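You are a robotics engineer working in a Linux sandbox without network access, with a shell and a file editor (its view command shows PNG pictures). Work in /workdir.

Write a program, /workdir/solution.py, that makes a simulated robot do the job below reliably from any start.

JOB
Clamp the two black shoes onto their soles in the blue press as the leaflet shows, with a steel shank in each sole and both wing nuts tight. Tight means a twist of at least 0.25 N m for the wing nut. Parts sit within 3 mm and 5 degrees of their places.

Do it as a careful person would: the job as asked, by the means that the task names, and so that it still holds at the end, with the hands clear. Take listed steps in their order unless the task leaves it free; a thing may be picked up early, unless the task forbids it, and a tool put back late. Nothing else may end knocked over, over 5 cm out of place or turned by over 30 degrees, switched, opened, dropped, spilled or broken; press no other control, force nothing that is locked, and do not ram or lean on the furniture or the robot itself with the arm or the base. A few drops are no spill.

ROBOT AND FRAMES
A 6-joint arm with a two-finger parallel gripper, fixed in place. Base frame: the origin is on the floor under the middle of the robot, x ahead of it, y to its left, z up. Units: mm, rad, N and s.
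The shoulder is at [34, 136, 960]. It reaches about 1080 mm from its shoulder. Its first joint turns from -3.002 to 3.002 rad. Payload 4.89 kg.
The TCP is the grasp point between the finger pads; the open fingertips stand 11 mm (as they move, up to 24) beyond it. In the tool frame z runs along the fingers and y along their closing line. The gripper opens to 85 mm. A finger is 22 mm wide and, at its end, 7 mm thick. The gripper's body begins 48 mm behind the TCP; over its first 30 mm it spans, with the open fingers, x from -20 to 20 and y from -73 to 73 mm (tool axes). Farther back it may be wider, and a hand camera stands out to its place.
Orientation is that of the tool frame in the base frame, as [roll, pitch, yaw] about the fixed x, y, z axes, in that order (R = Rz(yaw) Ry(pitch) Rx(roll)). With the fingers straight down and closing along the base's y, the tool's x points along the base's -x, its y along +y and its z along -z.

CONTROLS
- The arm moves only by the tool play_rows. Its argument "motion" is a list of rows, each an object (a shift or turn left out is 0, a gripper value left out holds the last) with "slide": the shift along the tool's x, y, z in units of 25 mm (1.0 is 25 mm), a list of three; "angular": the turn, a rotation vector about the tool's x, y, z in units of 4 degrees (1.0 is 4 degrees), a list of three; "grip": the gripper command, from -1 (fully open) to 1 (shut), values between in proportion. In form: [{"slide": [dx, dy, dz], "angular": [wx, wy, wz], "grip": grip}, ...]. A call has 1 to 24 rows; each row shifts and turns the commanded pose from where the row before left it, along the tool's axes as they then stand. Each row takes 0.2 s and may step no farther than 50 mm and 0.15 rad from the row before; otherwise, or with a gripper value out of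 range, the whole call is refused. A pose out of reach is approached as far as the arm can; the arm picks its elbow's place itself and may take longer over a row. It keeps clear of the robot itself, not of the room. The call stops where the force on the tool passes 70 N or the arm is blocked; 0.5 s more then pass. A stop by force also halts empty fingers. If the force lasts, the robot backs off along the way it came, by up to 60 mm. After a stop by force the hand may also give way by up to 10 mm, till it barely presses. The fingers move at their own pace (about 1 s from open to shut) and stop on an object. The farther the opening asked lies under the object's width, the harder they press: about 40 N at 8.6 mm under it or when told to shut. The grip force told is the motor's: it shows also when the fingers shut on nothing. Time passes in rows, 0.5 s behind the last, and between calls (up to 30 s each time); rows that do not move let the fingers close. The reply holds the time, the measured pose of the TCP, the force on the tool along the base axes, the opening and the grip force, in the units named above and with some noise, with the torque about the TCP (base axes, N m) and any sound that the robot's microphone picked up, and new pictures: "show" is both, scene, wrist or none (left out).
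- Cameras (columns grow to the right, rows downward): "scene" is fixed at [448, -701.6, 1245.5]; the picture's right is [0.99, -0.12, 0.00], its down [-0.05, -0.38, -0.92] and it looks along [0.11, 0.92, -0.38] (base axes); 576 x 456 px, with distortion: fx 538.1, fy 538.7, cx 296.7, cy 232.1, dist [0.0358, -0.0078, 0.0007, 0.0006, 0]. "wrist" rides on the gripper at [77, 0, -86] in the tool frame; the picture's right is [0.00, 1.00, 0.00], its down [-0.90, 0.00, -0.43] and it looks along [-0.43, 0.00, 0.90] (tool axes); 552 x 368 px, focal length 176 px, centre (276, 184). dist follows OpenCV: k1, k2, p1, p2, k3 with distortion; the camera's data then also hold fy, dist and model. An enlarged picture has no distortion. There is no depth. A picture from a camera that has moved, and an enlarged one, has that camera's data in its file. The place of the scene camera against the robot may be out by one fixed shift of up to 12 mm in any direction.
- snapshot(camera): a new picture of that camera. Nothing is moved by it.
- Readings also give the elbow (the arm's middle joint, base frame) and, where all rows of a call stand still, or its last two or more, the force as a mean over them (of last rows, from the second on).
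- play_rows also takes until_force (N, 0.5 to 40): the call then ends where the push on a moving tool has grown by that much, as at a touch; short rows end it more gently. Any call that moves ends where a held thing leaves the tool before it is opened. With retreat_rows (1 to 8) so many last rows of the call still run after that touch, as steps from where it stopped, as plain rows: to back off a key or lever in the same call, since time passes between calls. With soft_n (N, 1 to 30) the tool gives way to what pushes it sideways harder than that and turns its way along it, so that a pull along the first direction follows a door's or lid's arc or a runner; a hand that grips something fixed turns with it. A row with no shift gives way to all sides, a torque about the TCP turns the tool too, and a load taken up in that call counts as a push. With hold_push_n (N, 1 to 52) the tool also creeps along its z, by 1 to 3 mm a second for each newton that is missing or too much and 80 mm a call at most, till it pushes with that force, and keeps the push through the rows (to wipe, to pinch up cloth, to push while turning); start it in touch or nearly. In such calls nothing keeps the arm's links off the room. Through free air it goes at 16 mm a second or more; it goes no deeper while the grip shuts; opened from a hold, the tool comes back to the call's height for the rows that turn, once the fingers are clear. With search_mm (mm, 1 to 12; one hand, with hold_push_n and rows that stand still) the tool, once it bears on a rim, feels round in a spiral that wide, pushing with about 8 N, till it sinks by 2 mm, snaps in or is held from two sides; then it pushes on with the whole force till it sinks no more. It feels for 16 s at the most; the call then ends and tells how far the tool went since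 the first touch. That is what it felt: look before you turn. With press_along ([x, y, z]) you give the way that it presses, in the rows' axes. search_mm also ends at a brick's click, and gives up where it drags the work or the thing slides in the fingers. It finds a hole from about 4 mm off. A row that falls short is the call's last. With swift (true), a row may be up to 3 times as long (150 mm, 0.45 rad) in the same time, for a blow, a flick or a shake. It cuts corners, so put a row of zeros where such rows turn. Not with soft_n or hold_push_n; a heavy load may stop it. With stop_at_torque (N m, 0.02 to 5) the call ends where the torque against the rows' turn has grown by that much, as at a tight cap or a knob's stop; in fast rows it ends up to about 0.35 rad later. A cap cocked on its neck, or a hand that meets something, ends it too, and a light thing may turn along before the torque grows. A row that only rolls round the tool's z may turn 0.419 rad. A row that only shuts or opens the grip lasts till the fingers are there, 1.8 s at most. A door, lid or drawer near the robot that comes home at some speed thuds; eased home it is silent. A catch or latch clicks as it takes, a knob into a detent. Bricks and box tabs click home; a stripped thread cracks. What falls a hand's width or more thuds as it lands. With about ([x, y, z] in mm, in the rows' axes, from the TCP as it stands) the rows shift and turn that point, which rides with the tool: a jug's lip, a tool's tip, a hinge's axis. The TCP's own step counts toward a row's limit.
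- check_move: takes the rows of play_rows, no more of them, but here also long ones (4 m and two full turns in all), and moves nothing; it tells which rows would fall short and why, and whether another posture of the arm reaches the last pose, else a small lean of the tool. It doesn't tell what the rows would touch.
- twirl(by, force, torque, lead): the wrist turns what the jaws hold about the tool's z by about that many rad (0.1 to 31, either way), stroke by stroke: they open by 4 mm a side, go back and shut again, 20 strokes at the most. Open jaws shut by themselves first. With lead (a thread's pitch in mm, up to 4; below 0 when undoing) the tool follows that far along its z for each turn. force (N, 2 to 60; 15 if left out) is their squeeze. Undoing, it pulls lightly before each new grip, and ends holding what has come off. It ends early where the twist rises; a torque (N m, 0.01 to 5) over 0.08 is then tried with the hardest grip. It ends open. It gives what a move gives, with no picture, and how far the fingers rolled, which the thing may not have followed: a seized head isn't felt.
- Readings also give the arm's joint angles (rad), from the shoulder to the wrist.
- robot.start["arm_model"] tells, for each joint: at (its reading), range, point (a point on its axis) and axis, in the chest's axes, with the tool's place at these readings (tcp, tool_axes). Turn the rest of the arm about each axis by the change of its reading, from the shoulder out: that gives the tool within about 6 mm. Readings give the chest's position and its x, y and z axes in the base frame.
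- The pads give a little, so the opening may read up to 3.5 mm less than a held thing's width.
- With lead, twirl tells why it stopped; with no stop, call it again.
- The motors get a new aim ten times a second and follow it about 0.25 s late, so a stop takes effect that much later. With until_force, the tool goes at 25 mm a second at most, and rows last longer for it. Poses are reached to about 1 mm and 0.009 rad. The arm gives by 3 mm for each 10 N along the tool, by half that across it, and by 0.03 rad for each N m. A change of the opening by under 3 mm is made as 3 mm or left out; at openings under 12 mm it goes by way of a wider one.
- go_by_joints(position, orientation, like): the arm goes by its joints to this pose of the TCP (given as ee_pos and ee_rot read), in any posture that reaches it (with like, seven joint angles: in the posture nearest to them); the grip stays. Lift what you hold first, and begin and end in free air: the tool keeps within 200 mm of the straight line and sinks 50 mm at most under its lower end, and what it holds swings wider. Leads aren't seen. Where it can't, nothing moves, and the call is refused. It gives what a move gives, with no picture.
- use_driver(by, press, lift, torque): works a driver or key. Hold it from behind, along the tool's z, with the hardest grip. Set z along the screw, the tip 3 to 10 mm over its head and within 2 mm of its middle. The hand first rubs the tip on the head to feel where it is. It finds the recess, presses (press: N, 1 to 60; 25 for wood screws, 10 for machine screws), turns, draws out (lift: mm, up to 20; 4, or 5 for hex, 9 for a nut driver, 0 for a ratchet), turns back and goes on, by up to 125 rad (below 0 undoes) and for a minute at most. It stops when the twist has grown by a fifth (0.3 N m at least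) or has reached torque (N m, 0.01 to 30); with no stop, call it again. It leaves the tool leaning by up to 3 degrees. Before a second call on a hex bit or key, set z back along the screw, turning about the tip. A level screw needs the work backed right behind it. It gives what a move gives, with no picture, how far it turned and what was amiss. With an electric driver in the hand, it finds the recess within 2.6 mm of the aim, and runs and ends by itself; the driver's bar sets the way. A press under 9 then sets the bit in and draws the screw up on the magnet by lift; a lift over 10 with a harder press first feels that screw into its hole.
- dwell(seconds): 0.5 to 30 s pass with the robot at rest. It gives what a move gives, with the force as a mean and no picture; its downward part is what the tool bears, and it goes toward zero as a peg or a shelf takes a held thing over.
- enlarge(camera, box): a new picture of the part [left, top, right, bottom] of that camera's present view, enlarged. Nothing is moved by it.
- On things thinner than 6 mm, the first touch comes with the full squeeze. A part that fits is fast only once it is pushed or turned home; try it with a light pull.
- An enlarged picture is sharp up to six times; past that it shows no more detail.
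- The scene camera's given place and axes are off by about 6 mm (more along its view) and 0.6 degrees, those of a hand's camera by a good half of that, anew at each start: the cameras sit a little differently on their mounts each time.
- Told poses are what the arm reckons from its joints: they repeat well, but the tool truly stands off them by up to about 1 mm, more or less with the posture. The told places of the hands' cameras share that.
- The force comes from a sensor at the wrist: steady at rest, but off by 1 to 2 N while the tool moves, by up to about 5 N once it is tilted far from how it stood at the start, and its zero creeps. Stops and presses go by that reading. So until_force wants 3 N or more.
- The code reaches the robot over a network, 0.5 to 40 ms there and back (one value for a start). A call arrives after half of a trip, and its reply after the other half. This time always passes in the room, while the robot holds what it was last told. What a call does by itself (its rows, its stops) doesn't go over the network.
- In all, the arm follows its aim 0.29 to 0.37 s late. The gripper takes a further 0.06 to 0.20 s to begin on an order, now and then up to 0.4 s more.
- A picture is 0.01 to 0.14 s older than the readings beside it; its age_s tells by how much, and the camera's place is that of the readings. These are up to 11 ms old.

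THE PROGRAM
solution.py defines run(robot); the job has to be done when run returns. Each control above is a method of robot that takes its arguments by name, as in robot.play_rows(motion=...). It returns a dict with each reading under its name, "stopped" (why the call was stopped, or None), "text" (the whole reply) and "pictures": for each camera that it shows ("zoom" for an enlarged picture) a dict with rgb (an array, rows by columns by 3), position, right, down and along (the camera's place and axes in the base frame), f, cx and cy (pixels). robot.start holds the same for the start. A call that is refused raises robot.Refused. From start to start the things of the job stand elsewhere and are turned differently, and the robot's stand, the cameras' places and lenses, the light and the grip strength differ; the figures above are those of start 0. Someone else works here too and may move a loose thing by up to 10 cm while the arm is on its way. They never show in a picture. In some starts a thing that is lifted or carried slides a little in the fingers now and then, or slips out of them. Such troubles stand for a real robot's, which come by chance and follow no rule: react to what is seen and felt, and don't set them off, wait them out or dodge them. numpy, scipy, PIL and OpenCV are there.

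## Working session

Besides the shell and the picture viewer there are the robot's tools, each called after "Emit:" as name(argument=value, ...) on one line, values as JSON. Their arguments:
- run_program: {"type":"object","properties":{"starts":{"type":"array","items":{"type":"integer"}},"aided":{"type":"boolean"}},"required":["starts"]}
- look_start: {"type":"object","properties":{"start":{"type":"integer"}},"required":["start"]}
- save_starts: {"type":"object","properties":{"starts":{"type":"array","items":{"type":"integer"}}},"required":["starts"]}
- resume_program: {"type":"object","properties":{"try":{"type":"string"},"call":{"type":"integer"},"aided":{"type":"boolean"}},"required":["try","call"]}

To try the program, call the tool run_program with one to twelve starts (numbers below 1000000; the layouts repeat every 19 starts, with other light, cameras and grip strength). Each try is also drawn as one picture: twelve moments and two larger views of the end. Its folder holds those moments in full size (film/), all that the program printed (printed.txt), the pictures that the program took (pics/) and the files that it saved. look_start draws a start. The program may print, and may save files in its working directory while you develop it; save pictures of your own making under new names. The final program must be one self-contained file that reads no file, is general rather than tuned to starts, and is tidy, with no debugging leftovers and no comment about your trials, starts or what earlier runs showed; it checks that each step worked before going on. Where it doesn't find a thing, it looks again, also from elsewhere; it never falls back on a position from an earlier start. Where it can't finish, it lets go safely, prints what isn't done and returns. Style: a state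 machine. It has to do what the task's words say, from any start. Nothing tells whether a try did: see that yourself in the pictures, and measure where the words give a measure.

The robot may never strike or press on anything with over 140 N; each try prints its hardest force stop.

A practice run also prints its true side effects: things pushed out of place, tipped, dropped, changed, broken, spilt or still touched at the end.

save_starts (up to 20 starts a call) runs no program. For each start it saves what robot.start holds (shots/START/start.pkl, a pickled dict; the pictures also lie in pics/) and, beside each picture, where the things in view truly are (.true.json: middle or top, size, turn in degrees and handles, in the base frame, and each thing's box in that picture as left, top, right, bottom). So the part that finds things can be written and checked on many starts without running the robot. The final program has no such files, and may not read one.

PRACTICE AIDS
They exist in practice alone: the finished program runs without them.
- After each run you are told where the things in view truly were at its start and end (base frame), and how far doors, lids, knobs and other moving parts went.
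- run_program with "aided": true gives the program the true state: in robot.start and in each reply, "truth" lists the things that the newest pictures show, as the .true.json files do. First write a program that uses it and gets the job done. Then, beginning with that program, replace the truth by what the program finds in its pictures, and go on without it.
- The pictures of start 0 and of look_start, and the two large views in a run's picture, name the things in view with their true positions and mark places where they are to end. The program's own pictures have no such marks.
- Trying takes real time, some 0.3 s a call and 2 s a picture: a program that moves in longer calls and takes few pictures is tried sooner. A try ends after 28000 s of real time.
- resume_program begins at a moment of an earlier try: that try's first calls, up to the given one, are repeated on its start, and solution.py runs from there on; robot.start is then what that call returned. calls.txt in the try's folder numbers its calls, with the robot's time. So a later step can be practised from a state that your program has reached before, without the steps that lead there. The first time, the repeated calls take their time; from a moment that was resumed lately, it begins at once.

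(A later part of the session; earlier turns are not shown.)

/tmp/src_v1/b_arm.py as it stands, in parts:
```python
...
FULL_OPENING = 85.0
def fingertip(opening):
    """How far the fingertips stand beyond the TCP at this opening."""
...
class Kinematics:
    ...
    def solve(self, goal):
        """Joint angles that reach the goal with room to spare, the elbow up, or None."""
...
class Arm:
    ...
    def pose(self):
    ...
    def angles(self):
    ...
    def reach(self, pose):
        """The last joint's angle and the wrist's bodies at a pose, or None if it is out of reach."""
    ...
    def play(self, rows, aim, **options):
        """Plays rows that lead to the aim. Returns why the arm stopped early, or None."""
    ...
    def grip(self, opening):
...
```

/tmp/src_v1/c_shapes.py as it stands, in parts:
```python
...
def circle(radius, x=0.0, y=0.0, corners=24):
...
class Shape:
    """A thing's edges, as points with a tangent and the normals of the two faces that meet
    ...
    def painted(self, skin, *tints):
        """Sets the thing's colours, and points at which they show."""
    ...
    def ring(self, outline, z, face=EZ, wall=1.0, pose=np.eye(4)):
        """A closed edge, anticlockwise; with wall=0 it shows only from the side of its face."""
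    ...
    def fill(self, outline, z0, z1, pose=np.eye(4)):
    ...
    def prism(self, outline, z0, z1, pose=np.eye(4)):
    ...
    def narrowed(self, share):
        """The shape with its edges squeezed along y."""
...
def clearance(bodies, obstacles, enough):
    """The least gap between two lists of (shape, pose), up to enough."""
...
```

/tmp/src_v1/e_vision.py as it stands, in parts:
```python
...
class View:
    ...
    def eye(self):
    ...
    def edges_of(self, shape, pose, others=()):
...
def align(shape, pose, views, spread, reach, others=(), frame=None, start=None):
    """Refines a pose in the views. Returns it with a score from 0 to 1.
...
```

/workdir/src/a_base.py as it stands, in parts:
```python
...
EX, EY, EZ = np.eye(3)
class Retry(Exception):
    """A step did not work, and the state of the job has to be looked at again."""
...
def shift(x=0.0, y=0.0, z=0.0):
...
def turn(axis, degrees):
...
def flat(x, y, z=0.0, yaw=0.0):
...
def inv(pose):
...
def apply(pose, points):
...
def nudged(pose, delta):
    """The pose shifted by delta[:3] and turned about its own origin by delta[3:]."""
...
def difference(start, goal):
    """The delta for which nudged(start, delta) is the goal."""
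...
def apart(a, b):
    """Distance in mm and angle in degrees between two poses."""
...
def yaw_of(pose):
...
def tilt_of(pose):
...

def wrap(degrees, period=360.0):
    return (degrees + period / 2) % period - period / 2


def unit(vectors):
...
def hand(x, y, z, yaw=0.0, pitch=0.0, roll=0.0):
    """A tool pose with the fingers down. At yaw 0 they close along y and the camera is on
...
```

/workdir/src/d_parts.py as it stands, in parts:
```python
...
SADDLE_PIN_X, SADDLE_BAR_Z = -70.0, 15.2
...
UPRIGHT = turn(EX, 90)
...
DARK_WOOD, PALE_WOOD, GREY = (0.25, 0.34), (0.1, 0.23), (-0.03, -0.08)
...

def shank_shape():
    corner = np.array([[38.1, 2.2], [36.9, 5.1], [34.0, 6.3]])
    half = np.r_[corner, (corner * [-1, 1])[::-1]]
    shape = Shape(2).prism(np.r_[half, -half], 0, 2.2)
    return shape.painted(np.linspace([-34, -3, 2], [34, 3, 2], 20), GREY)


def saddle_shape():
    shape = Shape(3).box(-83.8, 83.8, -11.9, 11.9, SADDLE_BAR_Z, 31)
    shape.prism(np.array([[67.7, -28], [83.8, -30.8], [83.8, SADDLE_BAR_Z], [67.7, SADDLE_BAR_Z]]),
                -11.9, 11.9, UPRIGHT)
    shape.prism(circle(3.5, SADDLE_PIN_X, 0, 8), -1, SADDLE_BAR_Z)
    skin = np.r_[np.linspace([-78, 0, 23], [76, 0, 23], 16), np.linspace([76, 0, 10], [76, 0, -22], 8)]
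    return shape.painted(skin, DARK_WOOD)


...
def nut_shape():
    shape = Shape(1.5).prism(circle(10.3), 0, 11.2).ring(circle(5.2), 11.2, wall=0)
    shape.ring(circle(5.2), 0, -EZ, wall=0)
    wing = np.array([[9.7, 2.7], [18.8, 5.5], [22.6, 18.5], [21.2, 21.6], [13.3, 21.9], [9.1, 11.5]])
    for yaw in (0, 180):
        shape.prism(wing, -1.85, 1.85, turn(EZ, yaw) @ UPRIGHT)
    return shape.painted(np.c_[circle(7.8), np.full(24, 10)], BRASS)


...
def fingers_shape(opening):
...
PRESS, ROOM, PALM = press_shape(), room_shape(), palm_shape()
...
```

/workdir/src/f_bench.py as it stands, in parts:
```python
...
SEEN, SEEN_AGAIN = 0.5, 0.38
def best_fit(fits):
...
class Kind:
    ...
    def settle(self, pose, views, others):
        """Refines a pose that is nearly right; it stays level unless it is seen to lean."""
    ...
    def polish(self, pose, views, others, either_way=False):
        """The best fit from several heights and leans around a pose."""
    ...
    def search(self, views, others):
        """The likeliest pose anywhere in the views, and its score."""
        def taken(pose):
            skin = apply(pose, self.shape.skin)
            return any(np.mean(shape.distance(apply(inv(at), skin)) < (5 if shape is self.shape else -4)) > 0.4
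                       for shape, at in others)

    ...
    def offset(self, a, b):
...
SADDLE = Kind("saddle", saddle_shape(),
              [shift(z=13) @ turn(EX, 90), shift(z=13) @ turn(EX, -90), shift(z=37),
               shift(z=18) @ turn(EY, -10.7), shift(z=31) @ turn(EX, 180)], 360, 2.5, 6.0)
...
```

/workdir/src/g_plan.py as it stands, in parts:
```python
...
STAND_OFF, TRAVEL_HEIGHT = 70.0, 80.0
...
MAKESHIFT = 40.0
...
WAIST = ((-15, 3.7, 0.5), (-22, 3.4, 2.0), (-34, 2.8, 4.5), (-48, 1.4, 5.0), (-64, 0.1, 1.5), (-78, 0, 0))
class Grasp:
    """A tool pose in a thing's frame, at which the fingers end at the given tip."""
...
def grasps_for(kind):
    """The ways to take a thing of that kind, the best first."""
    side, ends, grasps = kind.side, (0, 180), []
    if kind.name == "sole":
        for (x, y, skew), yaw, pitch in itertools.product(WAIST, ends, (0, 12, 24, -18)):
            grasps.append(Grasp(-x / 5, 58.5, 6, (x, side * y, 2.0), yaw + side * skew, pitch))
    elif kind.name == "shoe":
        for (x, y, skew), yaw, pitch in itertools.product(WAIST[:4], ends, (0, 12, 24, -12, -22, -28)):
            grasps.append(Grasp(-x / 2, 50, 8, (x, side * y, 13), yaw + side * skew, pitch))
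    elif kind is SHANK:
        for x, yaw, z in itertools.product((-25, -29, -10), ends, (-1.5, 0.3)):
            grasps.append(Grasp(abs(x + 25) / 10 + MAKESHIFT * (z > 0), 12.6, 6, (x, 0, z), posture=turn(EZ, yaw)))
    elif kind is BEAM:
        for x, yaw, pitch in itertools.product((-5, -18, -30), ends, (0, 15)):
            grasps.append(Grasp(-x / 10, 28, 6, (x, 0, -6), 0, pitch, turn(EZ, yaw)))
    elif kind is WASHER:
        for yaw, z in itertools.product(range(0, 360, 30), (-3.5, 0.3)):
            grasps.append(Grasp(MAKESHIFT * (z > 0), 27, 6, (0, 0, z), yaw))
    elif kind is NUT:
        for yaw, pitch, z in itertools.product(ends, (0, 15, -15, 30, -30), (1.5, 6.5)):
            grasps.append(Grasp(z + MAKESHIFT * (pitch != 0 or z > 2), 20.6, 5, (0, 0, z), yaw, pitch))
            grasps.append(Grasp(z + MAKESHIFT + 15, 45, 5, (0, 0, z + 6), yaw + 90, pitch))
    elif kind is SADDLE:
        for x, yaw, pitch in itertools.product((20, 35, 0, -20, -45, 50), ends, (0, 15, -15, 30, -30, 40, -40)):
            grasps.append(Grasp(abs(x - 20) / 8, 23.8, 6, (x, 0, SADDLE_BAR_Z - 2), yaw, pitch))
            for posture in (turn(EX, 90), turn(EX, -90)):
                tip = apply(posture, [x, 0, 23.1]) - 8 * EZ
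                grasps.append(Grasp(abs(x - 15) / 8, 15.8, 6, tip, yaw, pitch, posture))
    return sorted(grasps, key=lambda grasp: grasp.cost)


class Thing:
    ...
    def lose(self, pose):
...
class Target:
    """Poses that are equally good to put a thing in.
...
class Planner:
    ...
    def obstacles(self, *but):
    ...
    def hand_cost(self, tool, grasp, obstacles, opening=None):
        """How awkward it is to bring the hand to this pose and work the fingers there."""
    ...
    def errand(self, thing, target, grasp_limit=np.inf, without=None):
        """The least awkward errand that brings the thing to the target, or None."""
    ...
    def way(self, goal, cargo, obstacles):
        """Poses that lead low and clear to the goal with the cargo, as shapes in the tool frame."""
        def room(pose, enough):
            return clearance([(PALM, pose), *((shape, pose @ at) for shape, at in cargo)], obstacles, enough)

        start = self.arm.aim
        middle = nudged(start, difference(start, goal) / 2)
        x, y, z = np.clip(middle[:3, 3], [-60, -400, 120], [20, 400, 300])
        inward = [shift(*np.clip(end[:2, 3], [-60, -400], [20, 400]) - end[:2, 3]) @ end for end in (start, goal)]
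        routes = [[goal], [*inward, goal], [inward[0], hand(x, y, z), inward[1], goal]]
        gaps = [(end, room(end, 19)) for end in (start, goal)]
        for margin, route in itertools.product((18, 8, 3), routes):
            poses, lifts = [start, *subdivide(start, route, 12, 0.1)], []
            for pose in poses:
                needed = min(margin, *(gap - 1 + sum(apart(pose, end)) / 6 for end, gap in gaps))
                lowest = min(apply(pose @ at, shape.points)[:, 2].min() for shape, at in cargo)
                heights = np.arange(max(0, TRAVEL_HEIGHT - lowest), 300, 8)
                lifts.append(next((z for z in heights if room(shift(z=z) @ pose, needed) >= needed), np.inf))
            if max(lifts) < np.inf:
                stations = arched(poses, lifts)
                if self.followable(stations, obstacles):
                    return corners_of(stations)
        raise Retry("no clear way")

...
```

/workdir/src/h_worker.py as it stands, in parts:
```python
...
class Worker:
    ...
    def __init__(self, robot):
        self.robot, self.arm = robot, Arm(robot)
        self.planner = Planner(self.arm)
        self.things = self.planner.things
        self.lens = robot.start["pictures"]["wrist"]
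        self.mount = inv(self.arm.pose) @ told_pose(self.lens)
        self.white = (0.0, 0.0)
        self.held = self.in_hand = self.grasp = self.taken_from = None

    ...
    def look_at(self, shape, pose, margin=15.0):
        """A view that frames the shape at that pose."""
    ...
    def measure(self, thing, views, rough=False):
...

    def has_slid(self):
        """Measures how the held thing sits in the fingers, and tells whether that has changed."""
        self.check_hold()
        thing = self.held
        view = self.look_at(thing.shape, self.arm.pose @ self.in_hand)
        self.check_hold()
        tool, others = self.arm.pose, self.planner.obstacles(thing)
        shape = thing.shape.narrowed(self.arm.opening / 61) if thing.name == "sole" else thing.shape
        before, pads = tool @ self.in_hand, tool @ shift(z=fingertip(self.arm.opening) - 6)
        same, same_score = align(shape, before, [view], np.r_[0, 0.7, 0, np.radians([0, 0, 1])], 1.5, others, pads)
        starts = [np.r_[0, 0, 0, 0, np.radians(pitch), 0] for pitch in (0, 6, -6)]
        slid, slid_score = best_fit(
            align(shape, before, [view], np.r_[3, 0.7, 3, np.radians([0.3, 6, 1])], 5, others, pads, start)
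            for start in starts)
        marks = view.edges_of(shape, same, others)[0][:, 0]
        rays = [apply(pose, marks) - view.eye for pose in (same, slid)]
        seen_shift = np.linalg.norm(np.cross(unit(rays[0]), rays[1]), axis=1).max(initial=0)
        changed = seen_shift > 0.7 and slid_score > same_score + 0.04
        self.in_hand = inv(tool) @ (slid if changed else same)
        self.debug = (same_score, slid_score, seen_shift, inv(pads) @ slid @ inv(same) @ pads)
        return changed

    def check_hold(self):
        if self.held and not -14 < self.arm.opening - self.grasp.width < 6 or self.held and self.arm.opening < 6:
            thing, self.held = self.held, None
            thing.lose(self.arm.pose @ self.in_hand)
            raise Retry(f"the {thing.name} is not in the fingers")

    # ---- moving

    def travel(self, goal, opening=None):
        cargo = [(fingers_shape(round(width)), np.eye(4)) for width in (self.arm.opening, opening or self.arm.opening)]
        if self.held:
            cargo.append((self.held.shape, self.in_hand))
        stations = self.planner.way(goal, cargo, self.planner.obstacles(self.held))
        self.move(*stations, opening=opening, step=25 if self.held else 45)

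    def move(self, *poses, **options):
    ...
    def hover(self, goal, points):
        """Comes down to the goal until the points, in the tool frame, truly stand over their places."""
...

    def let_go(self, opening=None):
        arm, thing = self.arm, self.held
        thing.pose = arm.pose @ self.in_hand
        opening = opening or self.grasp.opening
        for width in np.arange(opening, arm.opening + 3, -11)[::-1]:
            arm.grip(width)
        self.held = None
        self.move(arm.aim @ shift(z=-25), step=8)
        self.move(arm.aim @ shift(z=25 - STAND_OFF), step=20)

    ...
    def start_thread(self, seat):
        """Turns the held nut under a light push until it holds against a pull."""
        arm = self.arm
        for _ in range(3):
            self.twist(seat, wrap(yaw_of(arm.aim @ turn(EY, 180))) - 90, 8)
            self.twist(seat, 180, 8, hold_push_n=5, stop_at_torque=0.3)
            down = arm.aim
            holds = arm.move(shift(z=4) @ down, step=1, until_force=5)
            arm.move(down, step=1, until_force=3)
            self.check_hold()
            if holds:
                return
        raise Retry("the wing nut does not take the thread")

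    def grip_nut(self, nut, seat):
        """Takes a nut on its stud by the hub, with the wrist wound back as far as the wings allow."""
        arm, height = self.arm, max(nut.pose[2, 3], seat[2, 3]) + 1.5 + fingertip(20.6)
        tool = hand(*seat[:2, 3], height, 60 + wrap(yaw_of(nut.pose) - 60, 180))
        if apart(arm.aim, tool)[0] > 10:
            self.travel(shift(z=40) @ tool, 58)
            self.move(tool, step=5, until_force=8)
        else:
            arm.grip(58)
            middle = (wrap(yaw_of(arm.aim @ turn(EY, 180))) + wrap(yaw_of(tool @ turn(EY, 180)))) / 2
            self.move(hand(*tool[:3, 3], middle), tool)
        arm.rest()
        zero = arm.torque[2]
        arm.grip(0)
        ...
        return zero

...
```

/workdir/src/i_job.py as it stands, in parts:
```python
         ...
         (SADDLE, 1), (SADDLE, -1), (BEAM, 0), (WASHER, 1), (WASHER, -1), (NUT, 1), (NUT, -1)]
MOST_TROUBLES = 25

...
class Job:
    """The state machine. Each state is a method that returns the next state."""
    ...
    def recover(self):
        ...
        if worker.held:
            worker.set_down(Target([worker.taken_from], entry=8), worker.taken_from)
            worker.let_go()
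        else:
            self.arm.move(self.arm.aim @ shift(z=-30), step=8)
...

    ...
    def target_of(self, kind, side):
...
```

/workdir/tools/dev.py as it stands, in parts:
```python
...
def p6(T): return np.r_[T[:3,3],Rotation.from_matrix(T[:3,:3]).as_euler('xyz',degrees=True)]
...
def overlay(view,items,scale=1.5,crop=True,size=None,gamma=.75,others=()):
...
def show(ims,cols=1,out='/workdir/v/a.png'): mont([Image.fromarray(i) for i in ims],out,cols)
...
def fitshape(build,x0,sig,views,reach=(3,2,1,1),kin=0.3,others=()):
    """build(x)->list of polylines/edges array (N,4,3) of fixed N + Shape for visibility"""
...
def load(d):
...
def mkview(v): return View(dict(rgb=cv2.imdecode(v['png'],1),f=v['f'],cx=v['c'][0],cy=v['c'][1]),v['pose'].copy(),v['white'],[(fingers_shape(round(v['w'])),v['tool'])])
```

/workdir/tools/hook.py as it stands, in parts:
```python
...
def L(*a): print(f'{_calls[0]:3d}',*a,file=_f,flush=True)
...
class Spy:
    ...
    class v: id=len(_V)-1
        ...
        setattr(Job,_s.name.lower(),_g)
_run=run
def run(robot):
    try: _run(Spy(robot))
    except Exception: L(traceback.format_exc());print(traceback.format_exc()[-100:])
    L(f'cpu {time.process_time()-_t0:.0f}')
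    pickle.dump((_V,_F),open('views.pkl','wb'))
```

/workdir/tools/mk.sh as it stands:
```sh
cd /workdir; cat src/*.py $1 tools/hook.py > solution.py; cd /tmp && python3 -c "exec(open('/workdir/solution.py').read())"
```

View /workdir/v/a.png

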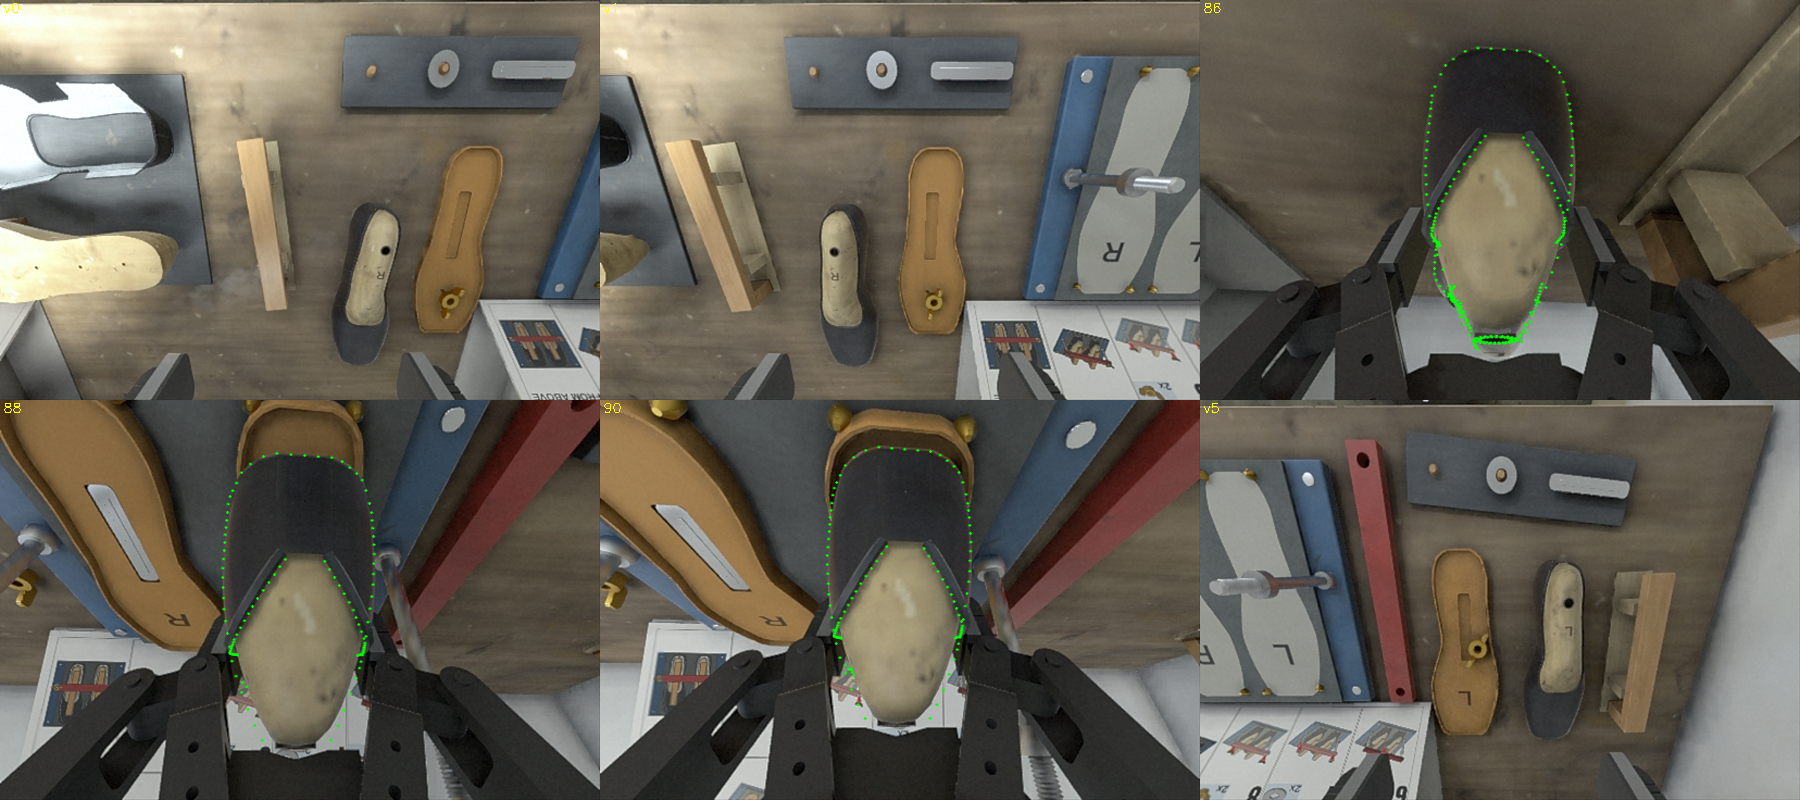

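```bash
cd /workdir && cat >> tools/dev.py <<'EOF'
def planner_at(run,vi):
    V,F=load(run);v=V[vi];d=glob.glob(f'/workdir/runs/{run}*')[0]
    class R: start=pickle.load(open(f'/workdir/shots/{int(d.split("start")[1])%19}/start.pkl','rb'))
    j=Job(R);a=j.arm;a.frame=v['frame'];a.aim=v['tool'];T=a.frame@a.aim
    a.reading=dict(R.start,ee_pos=T[:3,3],ee_rot=Rotation.from_matrix(T[:3,:3]).as_euler('xyz'),width=v['w'])
    q=a.kinematics.solve(T)
    if q is not None: a.reading['joint angles']=q
    for t,p in zip(j.things,v['things']): t.pose=p
    j.worker.mount=v['mount']
    return j
EOF
tail -32 runs/020_start16/log.txt | head -8 | cut -c1-170; cat > /tmp/t.py <<'EOF'
exec(open('/workdir/tools/dev.py').read())
j=planner_at('020_start12',60);P=j.planner;th=j.things[1];ob=P.obstacles(th);goal=shift(0,50,28.1)
for g in grasps_for(th.kind):
    T=goal@g.pose
    if abs(wrap(yaw_of(T@turn(EY,180))))<90:
        print(p6(T@turn(EY,180)),round(g.cost,1),round(P.hand_cost(th.pose@g.pose,g,ob),1),round(P.hand_cost(T,g,ob),1),[round(clearance([(fingers_shape(o),T@shift(z=-b))],ob,9),1) for o,b in ((50,0),(66,0),(66,25),(66,50))])
j=planner_at('020_start16',-1);P=j.planner;th=j.things[4]
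e=P.errand(th,j.target_of(th.kind,-1));G=th.pose@e.grasp.pose@shift(z=-70);ob=P.obstacles()
print(p6(j.arm.aim),p6(G),j.arm.opening)
for T in (j.arm.aim,G): print([round(clearance([(s,T)],ob,19),1) for s in (PALM,fingers_shape(70),fingers_shape(85))])
EOF
python3 /tmp/t.py
```

```text
 99 == RECOVER cpu 76 
101 == CHOOSE cpu 76 
101 == FETCH cpu 76 
101 TAKE sole 64.3 -257.3 0.7 0.9 -0.3 0.1 tool 57.1 -261.5 24.8 -1.0 -23.7 180.0 w 58.5 cpu 76
101 RETRY no clear way
101 == RECOVER cpu 78 
103 == CHOOSE cpu 78 
103 == FETCH cpu 79 
[-15.    53.7   62.23   0.    -0.     0.5 ] 7.5 2.0 inf [np.float64(-15.2), np.float64(-17.8), np.float64(-13.7), np.float64(-9.0)]
[-19.39  53.66  64.05   0.   -12.     0.5 ] 9.0 2.0 inf [np.float64(-12.4), np.float64(-15.1), np.float64(-8.2), np.float64(-5.4)]
[-10.61  53.74  64.05  -0.    12.     0.5 ] 9.0 4.0 inf [np.float64(-8.7), np.float64(-9.7), np.float64(-3.7), np.float64(1.1)]
[-7.09 53.77 64.81 -0.   22.    0.5 ] 10.2 11.6 inf [np.float64(-0.7), np.float64(-1.2), np.float64(3.3), 9]
[-23.59  53.63  64.88   0.   -24.     0.5 ] 10.5 5.6 inf [np.float64(-4.6), np.float64(-6.3), np.float64(0.9), 9]
[-5.08 53.79 64.92 -0.   28.    0.5 ] 11.0 19.1 7.3 [np.float64(4.0), np.float64(3.9), np.float64(8.9), 9]
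[-22.    53.4   62.23   0.    -0.     2.  ] 11.0 1.9 inf [np.float64(-15.4), np.float64(-17.6), np.float64(-13.6), np.float64(-8.9)]
[-26.39  53.25  64.05   0.   -12.     2.  ] 12.5 1.1 inf [np.float64(-8.8), np.float64(-9.9), np.float64(-3.5), np.float64(1.2)]
[-17.61  53.55  64.05   0.    12.     2.  ] 12.5 5.0 inf [np.float64(-12.4), np.float64(-15.0), np.float64(-8.1), np.float64(-5.4)]
[-14.09  53.68  64.81  -0.    22.     2.  ] 13.8 13.2 inf [np.float64(-6.6), np.float64(-8.4), np.float64(-0.3), np.float64(8.5)]
[-30.59  53.1   64.88   0.   -24.     2.  ] 14.0 1.8 inf [np.float64(1.3), np.float64(0.9), np.float64(5.2), 9]
[-12.09  53.75  64.92  -0.    28.     2.  ] 14.5 26.4 inf [np.float64(-2.2), np.float64(-3.0), np.float64(2.8), 9]
[-34.    52.8   62.23   0.     0.     4.5 ] 17.0 1.3 inf [np.float64(-9.7), np.float64(-10.4), np.float64(-5.3), np.float64(-5.0)]
[-38.38  52.46  64.05  -0.   -12.     4.5 ] 18.5 0.9 11.9 [np.float64(2.7), np.float64(2.7), np.float64(4.4), 9]
[-29.62  53.14  64.05   0.    12.     4.5 ] 18.5 6.2 inf [np.float64(-15.8), np.float64(-18.0), np.float64(-14.2), np.float64(-9.2)]
[-26.11  53.42  64.81   0.    22.     4.5 ] 19.8 19.1 inf [np.float64(-13.8), np.float64(-16.0), np.float64(-8.2), np.float64(-4.4)]
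[-42.57  52.13  64.88   0.   -24.     4.5 ] 20.0 1.7 1.8 [np.float64(5.9), np.float64(8.3), 9, 9]
[-24.11  53.58  64.92  -0.    28.     4.5 ] 20.5 inf inf [np.float64(-10.6), np.float64(-13.0), np.float64(-5.1), np.float64(4.7)]
[-48.    51.4   62.23   0.    -0.     5.  ] 24.0 0.1 6.0 [np.float64(3.6), np.float64(3.6), np.float64(3.6), 9]
[-52.38  51.02  64.05   0.   -12.     5.  ] 25.5 0.9 1.0 [np.float64(6.1), 9, 9, 9]
[-43.62  51.78  64.05   0.    12.     5.  ] 25.5 2.9 inf [np.float64(-10.5), np.float64(-12.1), np.float64(-12.4), np.float64(-9.7)]
[-40.12  52.09  64.81  -0.    22.     5.  ] 26.8 13.4 inf [np.float64(-16.9), np.float64(-18.1), np.float64(-13.7), np.float64(-9.6)]
[-56.56  50.65  64.88  -0.   -24.     5.  ] 27.0 1.7 1.8 [np.float64(5.6), np.float64(8.0), 9, 9]
[-38.12  52.26  64.92   0.    28.     5.  ] 27.5 25.2 inf [np.float64(-16.8), np.float64(-18.3), np.float64(-10.4), np.float64(-5.4)]
[ -54.08   51.42  113.8  -179.91   12.43 -177.84] [  85.24 -262.7    88.87 -179.02   23.75   -0.04] 70.6
[19, np.float64(15.5), np.float64(13.6)]
[19, 19, 19]
```

```bash
cd /workdir && cat > /tmp/t.py <<'EOF'
exec(open('/workdir/tools/dev.py').read())
def inst(run,fit,vs,z):
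    V,F=load(run);T=F[fit][2];T=flat(*T[:2,3],z,yaw_of(T));out=[]
    for i in vs:
        v=mkview(V[i]);v.pose=inv(T)@v.pose;v.blockers=[(s,inv(T)@p) for s,p in v.blockers];out.append(v)
    return out
def nut(p):
    o=shift(p[0],p[1])
    s=Shape(1.5).prism(circle(p[2]),0,p[3],o).ring(circle(p[4]),p[3],wall=0,pose=o)
    for yaw in (0,180): s.prism(p[6:].reshape(-1,2),-p[5],p[5],o@turn(EZ,yaw)@UPRIGHT)
    return s
x0=np.r_[0,0,10.3,11.2,5.2,1.85,np.ravel([[9.7, 2.7], [18.8, 5.5], [22.6, 18.5], [21.2, 21.6], [13.3, 21.9], [9.1, 11.5]])]
ims=[]
for a in (('019',54,(4,5,6,32,33,34),0),('020_start12',20,(4,5,6,7,8,9),6),('020_start12',47,(0,1,2,33,34,35),6),('018',20,(1,2,3,7,8,9),0)):
    vs=inst(*a);x=fitshape(nut,x0,.7,vs,reach=(2,1,1,.6));print(x);ims+=[overlay(v,[(nut(x),np.eye(4))],size=(380,380)) for v in vs[-2:]]
def shank(p):
    c=np.array([[p[2],p[3]-4.1],[p[2]-1.2,p[3]-1.2],[p[2]-4.1,p[3]]]);h=np.r_[c,(c*[-1,1])[::-1]]
    return Shape(2).prism(np.r_[h,-h]+p[:2],p[4],p[5])
for a in (('018',50,(4,5,6,31,32,33),17.6),('018',60,(0,1,2,39,40,41),17.6),('020_start12',65,(0,1,2,47,48,49),17.6),('020_start12',74,(4,5,6,54,55,56),17.6)):
    print(fitshape(shank,[0,0,38.1,6.3,.7,3],.5,inst(*a),reach=(2,1,1,.6)))
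show(ims,4)
EOF
python3 /tmp/t.py
```

```text
rms px 0.5425260651127375 w 0.8497044671176377 kin 0.4037542197196085
[ 0.21  0.05 10.42 11.23  5.24  2.04  9.72  2.62 18.82  5.55 22.3  18.38 21.7  20.72 12.43 21.39  9.67 11.32]
rms px 0.6045674373540185 w 0.808755333403955 kin 0.31219891574514175
[-0.23  0.05 10.45 11.69  5.24  2.04 10.23  2.62 18.22  5.69 22.14 18.11 21.77 21.1  12.64 21.14 10.56 11.31]
rms px 0.5276504217507584 w 0.8194838353779492 kin 0.40714285590025695
[-0.66  0.05 10.48 11.09  5.26  2.11  9.75  2.54 18.83  5.59 22.96 18.16 21.05 21.37 12.7  20.97  9.45 11.39]
rms px 0.5259891045667587 w 0.8551107797103934 kin 0.21914970655985766
[ 0.02 -0.06 10.48 11.06  5.27  2.09  9.76  2.51 18.76  5.52 22.59 18.24 21.9  21.56 12.95 21.29  9.77 11.38]
rms px 0.2232722684543371 w 0.9298974043362858 kin 0.34735433858075754
[ 0.54  0.02 38.32  6.38  1.92  2.25]
rms px 0.24080420190153476 w 0.9274257094287651 kin 0.418685443947918
[-0.47  0.13 38.27  6.36  2.08  2.41]
rms px 0.2812392047989473 w 0.9234227976070534 kin 0.25609776876296264
[-0.47  0.03 38.26  6.39  2.01  2.43]
rms px 0.22461473671100074 w 0.9267903376452679 kin 0.26302191953685095
[ 0.44 -0.08 38.31  6.4   1.83  2.18]
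```

View /workdir/v/a.png

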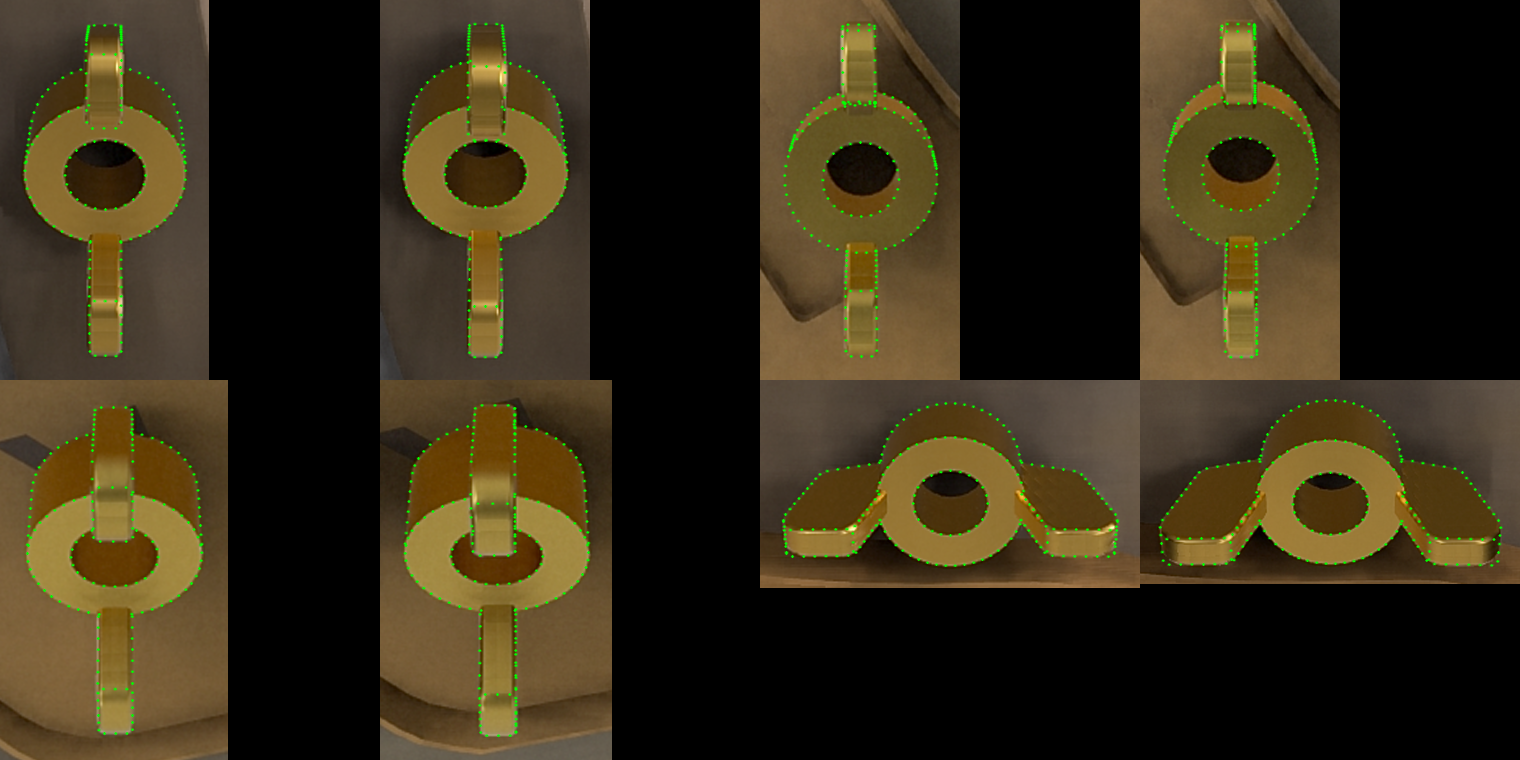

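```bash
cd /workdir && cat > tools/ed.py <<'EOF'
import glob
def sub(f,a,b,n=1):
    f=glob.glob(f'/workdir/src/{f}_*.py')[0] if len(f)==1 else f
    s=open(f).read();assert a in s,(f,a);open(f,'w').write(s.replace(a,b,n))
def between(f,a,b,new):
    f=glob.glob(f'/workdir/src/{f}_*.py')[0] if len(f)==1 else f
    s=open(f).read();i=s.index(a);j=s.index(b,i+1) if b else len(s);open(f,'w').write(s[:i]+new+s[j:])
EOF
python3 - <<'EOF'
exec(open('/workdir/tools/ed.py').read())
between('d','def shank_shape','def saddle_shape','''def shank_shape():
    corner = np.array([[38.3, 2.3], [37.1, 5.2], [34.2, 6.38]])
    half = np.r_[corner, (corner * [-1, 1])[::-1]]
    outline = np.r_[half, -half]
    shape = Shape(2).ring(outline, 2.2).ring(outline, 0, -EZ, wall=0).fill(outline, 0, 2.2)
    return shape.painted(np.linspace([-34, -3, 2], [34, 3, 2], 20), GREY)


''')
sub('d','''prism(circle(10.3), 0, 11.2).ring(circle(5.2), 11.2, wall=0)
    shape.ring(circle(5.2), 0, -EZ, wall=0)
    wing = np.array([[9.7, 2.7], [18.8, 5.5], [22.6, 18.5], [21.2, 21.6], [13.3, 21.9], [9.1, 11.5]])''','''prism(circle(10.47), 0, 11.2).ring(circle(5.25), 11.2, wall=0)
    shape.ring(circle(5.25), 0, -EZ, wall=0)
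    wing = np.array([[9.8, 2.6], [18.8, 5.5], [22.6, 18.2], [21.7, 21.3], [12.8, 21.3], [9.7, 11.4]])''')
sub('d','-1.85, 1.85','-2.05, 2.05')
sub('a','''def wrap(''','''def heading_of(tool):
    """The yaw of a hand with its fingers down, as hand() takes it."""
    return np.degrees(np.arctan2(-tool[0, 1], tool[1, 1]))


def wrap(''')
sub('g','''itertools.product(WAIST[:4], ends, (0, 12, 24, -12, -22, -28)):
            grasps.append(Grasp(-x / 2, 50, 8,''','''itertools.product(WAIST[:4], ends, (0, 14, 28, -14, -28)):
            grasps.append(Grasp(1.5 * abs(x - 0.3 * pitch + 16), 50, 7,''')
between('g','''        for yaw, pitch, z in itertools.product(ends, (0, 15, -15, 30, -30), (1.5, 6.5)):''','    return sorted(grasps','''        for yaw, pitch in itertools.product(ends, (0, 15, -15, 30, -30)):
            grasps += [Grasp(MAKESHIFT * (pitch != 0) + 5 - spare, 20.6, spare, (0, 0, 1), yaw, pitch)
                       for spare in (5, 2.5) if abs(pitch) < 20]
            grasps += [Grasp(MAKESHIFT + 10, 4.2, 6, (x, 0, 12), yaw, pitch) for x in (12, -12) if abs(pitch) < 20]
            grasps.append(Grasp(MAKESHIFT + 15, 45, 4, (0, 0, 7), yaw + 90, pitch))
    elif kind is SADDLE:
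        for x, yaw, pitch in itertools.product((14, 26, 2, 40, -15, 55, -45), ends, (0, 15, -15, 30, -30, 40, -40)):
            cost = ((x - 14) / 6) ** 2
            grasps.append(Grasp(cost, 23.8, 6, (x, 0, SADDLE_BAR_Z + 1), yaw, pitch))
            for posture in (turn(EX, 90), turn(EX, -90)):
                grasps.append(Grasp(cost, 15.8, 6, apply(posture, [x, 0, 23.1]) - 7 * EZ, yaw, pitch, posture))
''')
sub('g','''        middle = nudged(start, difference(start, goal) / 2)
        x, y, z = np.clip(middle[:3, 3], [-60, -400, 120], [20, 400, 300])
        inward = [shift(*np.clip(end[:2, 3], [-60, -400], [20, 400]) - end[:2, 3]) @ end for end in (start, goal)]
        routes = [[goal], [*inward, goal], [inward[0], hand(x, y, z), inward[1], goal]]
''','''        reach = self.arm.reach(goal)
        if reach is None:
            raise Retry("out of reach")
        winding = np.degrees(reach[0] - self.arm.angles[-1])
        inward = [shift(*np.clip(end[:2, 3], [-60, -400], [20, 400]) - end[:2, 3]) @ end for end in (start, goal)]
        middle = hand(*np.maximum((inward[0] + inward[1])[:3, 3] / 2, [-60, -400, 120]), heading_of(start) - winding / 2)
        routes = [[goal], [*inward, goal]] if abs(winding) < 150 else [[middle, goal]]
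        routes.append([inward[0], middle, inward[1], goal])
''')
between('h','    def has_slid','    # ---- moving','''    def has_slid(self):
        """Measures how the held thing sits in the fingers, and tells whether that has changed."""
        self.check_hold()
        thing = self.held
        view = self.look_at(thing.shape, self.arm.pose @ self.in_hand)
        self.check_hold()
        tool, others = self.arm.pose, self.planner.obstacles(thing)
        shape = thing.shape.narrowed(self.arm.opening / 61) if thing.name == "sole" else thing.shape
        before, pads = tool @ self.in_hand, tool @ shift(z=fingertip(self.arm.opening) - 6)

        def swung(pitches):
            return best_fit(align(shape, pads @ turn(EY, pitch) @ inv(pads) @ before, [view],
                                  np.r_[3, 0.7, 3, np.radians([0.3, 5, 1])], 5, others, pads) for pitch in pitches)

        same, same_score = align(shape, before, [view], np.r_[0, 0.7, 0, np.radians([0, 0, 1])], 1.5, others, pads)
        slid, slid_score = swung((0, 5, -5))
        if slid_score < SEEN:
            slid, slid_score = swung(range(-60, 61, 5))
        marks = view.edges_of(shape, same, others)[0][:, 0]
        rays = [apply(pose, marks) - view.eye for pose in (same, slid)]
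        seen_shift = np.linalg.norm(np.cross(unit(rays[0]), rays[1]), axis=1).max(initial=0)
        changed = seen_shift > 0.7 and slid_score > same_score + 0.04
        self.in_hand = inv(tool) @ (slid if changed else same)
        self.debug = (same_score, slid_score, seen_shift, inv(pads) @ slid @ inv(same) @ pads)
        return changed

    def check_hold(self):
        if self.held and self.arm.opening < 2.5:
            thing, self.held = self.held, None
            thing.lose(self.arm.pose @ self.in_hand)
            raise Retry(f"the {thing.name} has slipped out of the fingers")

''')
between('h','    def take','    def let_go','''    def tell_ends(self, saddle):
        """Looks at an upright saddle from its side, as its two ends look alike from above."""
        aside = 130 * saddle.pose[:2, 1]
        x, y = min((saddle.pose[:2, 3] + aside, saddle.pose[:2, 3] - aside), key=np.linalg.norm)
        self.travel(hand(np.clip(x + 30, -100, 100), y, 130 if abs(y) > 230 else 200), FULL_OPENING)
        views, others = [self.look_at(saddle.shape, saddle.pose, 30)], self.planner.obstacles(saddle)
        saddle.pose, _ = best_fit(SADDLE.settle(SADDLE.polish(saddle.pose @ turn(EZ, yaw), views, others)[0], views, others)
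                                  for yaw in (0, 180))
        return views

    def take(self, thing, grasp):
        arm, planned = self.arm, thing.pose
        views = self.tell_ends(thing) if thing.kind is SADDLE and tilt_of(planned) < 45 else []
        self.travel(planned @ grasp.pose @ shift(z=-STAND_OFF), FULL_OPENING)
        views = [self.look_at(thing.shape, planned)]
        self.measure(thing, views, rough=True)
        if thing.kind.offset(planned, thing.pose) > 5:
            raise Retry(f"the {thing.name} lies otherwise than expected")
        arm.grip(grasp.opening)
        self.move(thing.pose @ grasp.pose @ shift(z=-25), step=5, until_force=10)
        views.append(self.look_at(thing.shape, thing.pose))
        self.measure(thing, views)
        goal = thing.pose @ grasp.pose
        arm.move(goal @ shift(z=-22), goal, step=3, until_force=6)
        if apart(arm.pose, goal)[0] > 2.5:
            thing.lose(thing.pose)
            raise Retry(f"something is in the way to the {thing.name}")
        views.append(self.look_at(thing.shape, thing.pose))
        self.measure(thing, views)
        arm.grip(0)
        if not 0.75 * grasp.width - 1 < arm.opening < grasp.width + 5:
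            arm.grip(grasp.opening)
            raise Retry(f"the fingers missed the {thing.name}")
        self.held, self.grasp, self.taken_at = thing, grasp, arm.pose
        self.in_hand = inv(arm.pose) @ thing.pose
        self.in_hand = shift(y=-(self.in_hand @ grasp.pose @ shift(z=fingertip(grasp.width)))[1, 3]) @ self.in_hand
        self.move(shift(z=30) @ arm.aim, step=8)
        self.has_slid()

    def set_down(self, target, goal):
        """Carries the held thing to the goal and lowers it home."""
        arm = self.arm
        marks = self.held.shape.bounds if target.marks is None else target.marks

        def tool_at(height):
            tool = shift(z=height) @ goal @ inv(self.in_hand)
            if apart(tool, goal @ self.grasp.pose)[1] > 15:
                raise Retry(f"the {self.held.name} has swung round in the fingers")
            return tool

        def height():
            return np.mean(apply(arm.pose @ self.in_hand, marks) - apply(goal, marks), axis=0)[2] - target.drop

        self.travel(tool_at(target.entry + 30))
        self.has_slid()
        for _ in range(5):
            self.move(tool_at(target.entry + 25), tool_at(target.entry + 7), step=5, until_force=10)
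            self.hover(tool_at(target.entry + 3), apply(self.in_hand, marks))
            if self.has_slid():
                continue
            arm.move(shift(z=(target.drop or -3) - target.entry - 3) @ arm.aim, step=2, until_force=7)
            if height() > 2.5 and target.tight:
                arm.play([{}] * 4, arm.aim, hold_push_n=8, search_mm=4, press_along=(-arm.aim[2, :3]).tolist())
            self.check_hold()
            if height() < (2.5 if target.tight else 7):
                return
            self.move(shift(z=target.entry + 5 - height()) @ arm.aim, step=5)
        raise Retry(f"the {self.held.name} does not go home")

    def put_back(self):
        """Lowers the held thing where it was taken or, failing that, where the hand is, and lets it go."""
        arm = self.arm
        hangs = max(0, -apply(self.taken_at @ self.in_hand, self.held.shape.points)[:, 2].min())
        try:
            self.travel(shift(z=30 + hangs) @ self.taken_at)
            arm.move(self.taken_at, step=4, until_force=10)
        except Retry:
            arm.move(shift(z=25 - arm.aim[2, 3]) @ arm.aim, step=4, until_force=7)
        self.check_hold()
        self.let_go()

''')
sub('h','self.taken_from = None','self.taken_at = None')
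sub('h','wrap(yaw_of(arm.aim @ turn(EY, 180))) - 90','heading_of(arm.aim) - 90')
sub('h','(wrap(yaw_of(arm.aim @ turn(EY, 180))) + wrap(yaw_of(tool @ turn(EY, 180)))) / 2','(heading_of(arm.aim) + heading_of(tool)) / 2')
sub('i','''            worker.set_down(Target([worker.taken_from], entry=8), worker.taken_from)
            worker.let_go()
''','''            worker.put_back()
''')
sub('i','MOST_TROUBLES = 25','MOST_TROUBLES = 12')
sub('/workdir/tools/hook.py','_run=run\n','''_print=print;_P=[]
def print(*a): L('PRINT',*a);_P.append(' '.join(map(str,a)))
_run=run
''')
sub('/workdir/tools/hook.py',"    L(f'cpu {time.process_time()-_t0:.0f}')\n","    L(f'cpu {time.process_time()-_t0:.0f}');_print(len(_P),_P[-1][:100])\n")
EOF
bash tools/mk.sh
```

```text
(no output)
```

Emit:
run_program(starts=[16,12], aided=true)

```text
start 16: the program crashed; ended at 0 s after 0 calls; force stops 0; side effects: none; picture: runs/021_start16/film.png
truly, at the start (base frame, mm): left gum cup sole middle [306.0, 581.0, 746.0], turned 45.0 degrees; left black shoe without sole middle [244.0, 678.0, 777.0], turned 44.0 degrees; press saddle middle [147.0, 751.0, 777.0], turned 53.0 degrees; steel shank middle [95.0, 560.0, 759.0], turned -45.0 degrees; press washer middle [155.0, 500.0, 759.0], turned -45.0 degrees; right gum cup sole middle [670.0, 217.0, 746.0], turned 45.0 degrees; right black shoe without sole middle [750.0, 139.0, 777.0], turned 44.0 degrees; press saddle middle [909.0, 128.0, 752.0], turned 31.0 degrees; steel shank middle [523.0, 110.0, 759.0], turned -45.0 degrees; press washer middle [583.0, 51.0, 759.0], turned -45.0 degrees; press beam middle [314.0, 474.0, 749.0], turned 45.0 degrees; wing nut middle [73.0, 512.0, 751.0], turned -57.0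 degrees; wing nut middle [652.0, 137.0, 751.0], turned -135.0 degrees; right hardware board middle [570.0, 64.0, 752.0], turned -45.0 degrees; leaflet middle [603.0, 514.0, 873.0], turned -45.0 degrees
truly, at the end (base frame, mm): left gum cup sole middle [306.0, 581.0, 746.0], turned 45.0 degrees; left black shoe without sole middle [244.0, 678.0, 777.0], turned 44.0 degrees; press saddle middle [147.0, 751.0, 777.0], turned 53.0 degrees; steel shank middle [95.0, 560.0, 759.0], turned -45.0 degrees; press washer middle [155.0, 500.0, 759.0], turned -45.0 degrees; right gum cup sole middle [670.0, 217.0, 746.0], turned 45.0 degrees; right black shoe without sole middle [750.0, 139.0, 777.0], turned 44.0 degrees; press saddle middle [909.0, 128.0, 752.0], turned 31.0 degrees; steel shank middle [523.0, 110.0, 759.0], turned -45.0 degrees; press washer middle [583.0, 51.0, 759.0], turned -45.0 degrees; press beam middle [314.0, 474.0, 749.0], turned 45.0 degrees; wing nut middle [73.0, 512.0, 751.0], turned -57.0 degrees; wing nut middle [652.0, 137.0, 751.0], turned -135.0 degrees; right hardware board middle [570.0, 64.0, 752.0], turned -45.0 degrees; leaflet middle [603.0, 514.0, 873.0], turned -45.0 degrees
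Traceback (most recent call last):
  File "solution.py", line 1785, in run
    try: _run(Spy(robot))
         ~~~~^^^^^^^^^^^^
  File "solution.py", line 1695, in run
    Job(robot).run()
    ~~~~~~~~~~~~~~^^
  File "solution.py", line 1522, in run
    state = getattr(self, state.name.lower())()
  File "solution.py", line 1779, in _g
    L('==',n,f'cpu {time.process_time()-_t0:.0f}',(p6(j.errand.goal)+' tool '+tp6(j.errand.goal@j.errand.grasp.pose)) if n=='PLACE' else '');return f(j)
    ~^^^^^^^^^^^^^^^^^^^^^^^^^^^^^^^^^^^^^^^^^^^^^^^^^^^^^^^^^^^^^^^^^^^^^^^^^^^^^^^^^^^^^^^^^^^^^^^^^^^^^^^^^^^^^^^^^^^^^^^^^^^^^^^^^^^^^^^
  File "solution.py", line 1702, in L
    def L(*a): print(f'{_calls[0]:3d}',*a,file=_f,flush=True)
               ~~~~~^^^^^^^^^^^^^^^^^^^^^^^^^^^^^^^^^^^^^^^^^
TypeError: print() got an unexpected keyword argument 'file'

During handling of the above exception, another exception occurred:

Traceback (most recent call last):
  File "solution.py", line 1786, in run
    except Exception: L(traceback.format_exc());print(traceback.format_exc()[-100:])
                      ~^^^^^^^^^^^^^^^^^^^^^^^^
  File "solution.py", line 1702, in L
    def L(*a): print(f'{_calls[0]:3d}',*a,file=_f,flush=True)
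               ~~~~~^^^^^^^^^^^^^^^^^^^^^^^^^^^^^^^^^^^^^^^^^
TypeError: print() got an unexpected keyword argument 'file'

start 12: the program crashed; ended at 0 s after 0 calls; force stops 0; side effects: none; picture: runs/021_start12/film.png
truly, at the start (base frame, mm): left gum cup sole middle [412.0, 617.0, 746.0], turned 45.0 degrees; left black shoe without sole middle [337.0, 700.0, 777.0], turned 48.0 degrees; press saddle middle [268.0, 751.0, 777.0], turned 47.0 degrees; steel shank middle [202.0, 592.0, 759.0], turned -51.0 degrees; press washer middle [256.0, 527.0, 759.0], turned -51.0 degrees; right gum cup sole middle [776.0, 253.0, 746.0], turned 45.0 degrees; right black shoe without sole middle [889.0, 213.0, 777.0], turned 43.0 degrees; press saddle middle [912.0, 69.0, 777.0], turned 51.0 degrees; steel shank middle [632.0, 147.0, 759.0], turned -45.0 degrees; press washer middle [691.0, 87.0, 759.0], turned -45.0 degrees; press beam middle [420.0, 509.0, 749.0], turned 45.0 degrees; wing nut middle [393.0, 624.0, 757.0], turned -166.0 degrees; wing nut middle [818.0, 299.0, 757.0], turned -154.0 degrees; right hardware board middle [679.0, 100.0, 752.0], turned -45.0 degrees
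truly, at the end (base frame, mm): left gum cup sole middle [412.0, 617.0, 746.0], turned 45.0 degrees; left black shoe without sole middle [337.0, 700.0, 777.0], turned 48.0 degrees; press saddle middle [268.0, 751.0, 777.0], turned 47.0 degrees; steel shank middle [202.0, 592.0, 759.0], turned -51.0 degrees; press washer middle [256.0, 527.0, 759.0], turned -51.0 degrees; right gum cup sole middle [776.0, 253.0, 746.0], turned 45.0 degrees; right black shoe without sole middle [889.0, 213.0, 777.0], turned 43.0 degrees; press saddle middle [912.0, 69.0, 777.0], turned 51.0 degrees; steel shank middle [632.0, 147.0, 759.0], turned -45.0 degrees; press washer middle [691.0, 87.0, 759.0], turned -45.0 degrees; press beam middle [420.0, 509.0, 749.0], turned 45.0 degrees; wing nut middle [393.0, 624.0, 757.0], turned -166.0 degrees; wing nut middle [818.0, 299.0, 757.0], turned -154.0 degrees; right hardware board middle [679.0, 100.0, 752.0], turned -45.0 degrees
Traceback (most recent call last):
  File "solution.py", line 1785, in run
    try: _run(Spy(robot))
         ~~~~^^^^^^^^^^^^
  File "solution.py", line 1695, in run
    Job(robot).run()
    ~~~~~~~~~~~~~~^^
  File "solution.py", line 1522, in run
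    state = getattr(self, state.name.lower())()
  File "solution.py", line 1779, in _g
    L('==',n,f'cpu {time.process_time()-_t0:.0f}',(p6(j.errand.goal)+' tool '+tp6(j.errand.goal@j.errand.grasp.pose)) if n=='PLACE' else '');return f(j)
    ~^^^^^^^^^^^^^^^^^^^^^^^^^^^^^^^^^^^^^^^^^^^^^^^^^^^^^^^^^^^^^^^^^^^^^^^^^^^^^^^^^^^^^^^^^^^^^^^^^^^^^^^^^^^^^^^^^^^^^^^^^^^^^^^^^^^^^^^
  File "solution.py", line 1702, in L
    def L(*a): print(f'{_calls[0]:3d}',*a,file=_f,flush=True)
               ~~~~~^^^^^^^^^^^^^^^^^^^^^^^^^^^^^^^^^^^^^^^^^
TypeError: print() got an unexpected keyword argument 'file'

During handling of the above exception, another exception occurred:

Traceback (most recent call last):
  File "solution.py", line 1786, in run
    except Exception: L(traceback.format_exc());print(traceback.format_exc()[-100:])
                      ~^^^^^^^^^^^^^^^^^^^^^^^^
  File "solution.py", line 1702, in L
    def L(*a): print(f'{_calls[0]:3d}',*a,file=_f,flush=True)
               ~~~~~^^^^^^^^^^^^^^^^^^^^^^^^^^^^^^^^^^^^^^^^^
TypeError: print() got an unexpected keyword argument 'file'
```

```bash
cd /workdir && sed -i "s/^def L(\*a): print(/import builtins\ndef L(*a): builtins.print(/" tools/hook.py && cat > tools/mk.sh <<'EOF'
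cd /workdir; cat src/*.py $1 tools/hook.py > solution.py; cd /tmp && python3 - <<'E'
import ast,builtins,pickle
src=open('/workdir/solution.py').read();G={};exec(src,G)
import symtable
def walk(t):
    for s in t.get_symbols():
        if s.is_global() and s.is_referenced() and s.get_name() not in G and not hasattr(builtins,s.get_name()): print('UNDEFINED',s.get_name(),t.get_name())
    for c in t.get_children(): walk(c)
walk(symtable.symtable(src,'s','exec'))
class R:
    start=pickle.load(open('/workdir/shots/0/start.pkl','rb'));Refused=KeyError
    def play_rows(s,**k): raise SystemExit('smoke ok')
G['run'](R())
E
EOF
bash tools/mk.sh
```

```text
UNDEFINED side topsmoke ok
```

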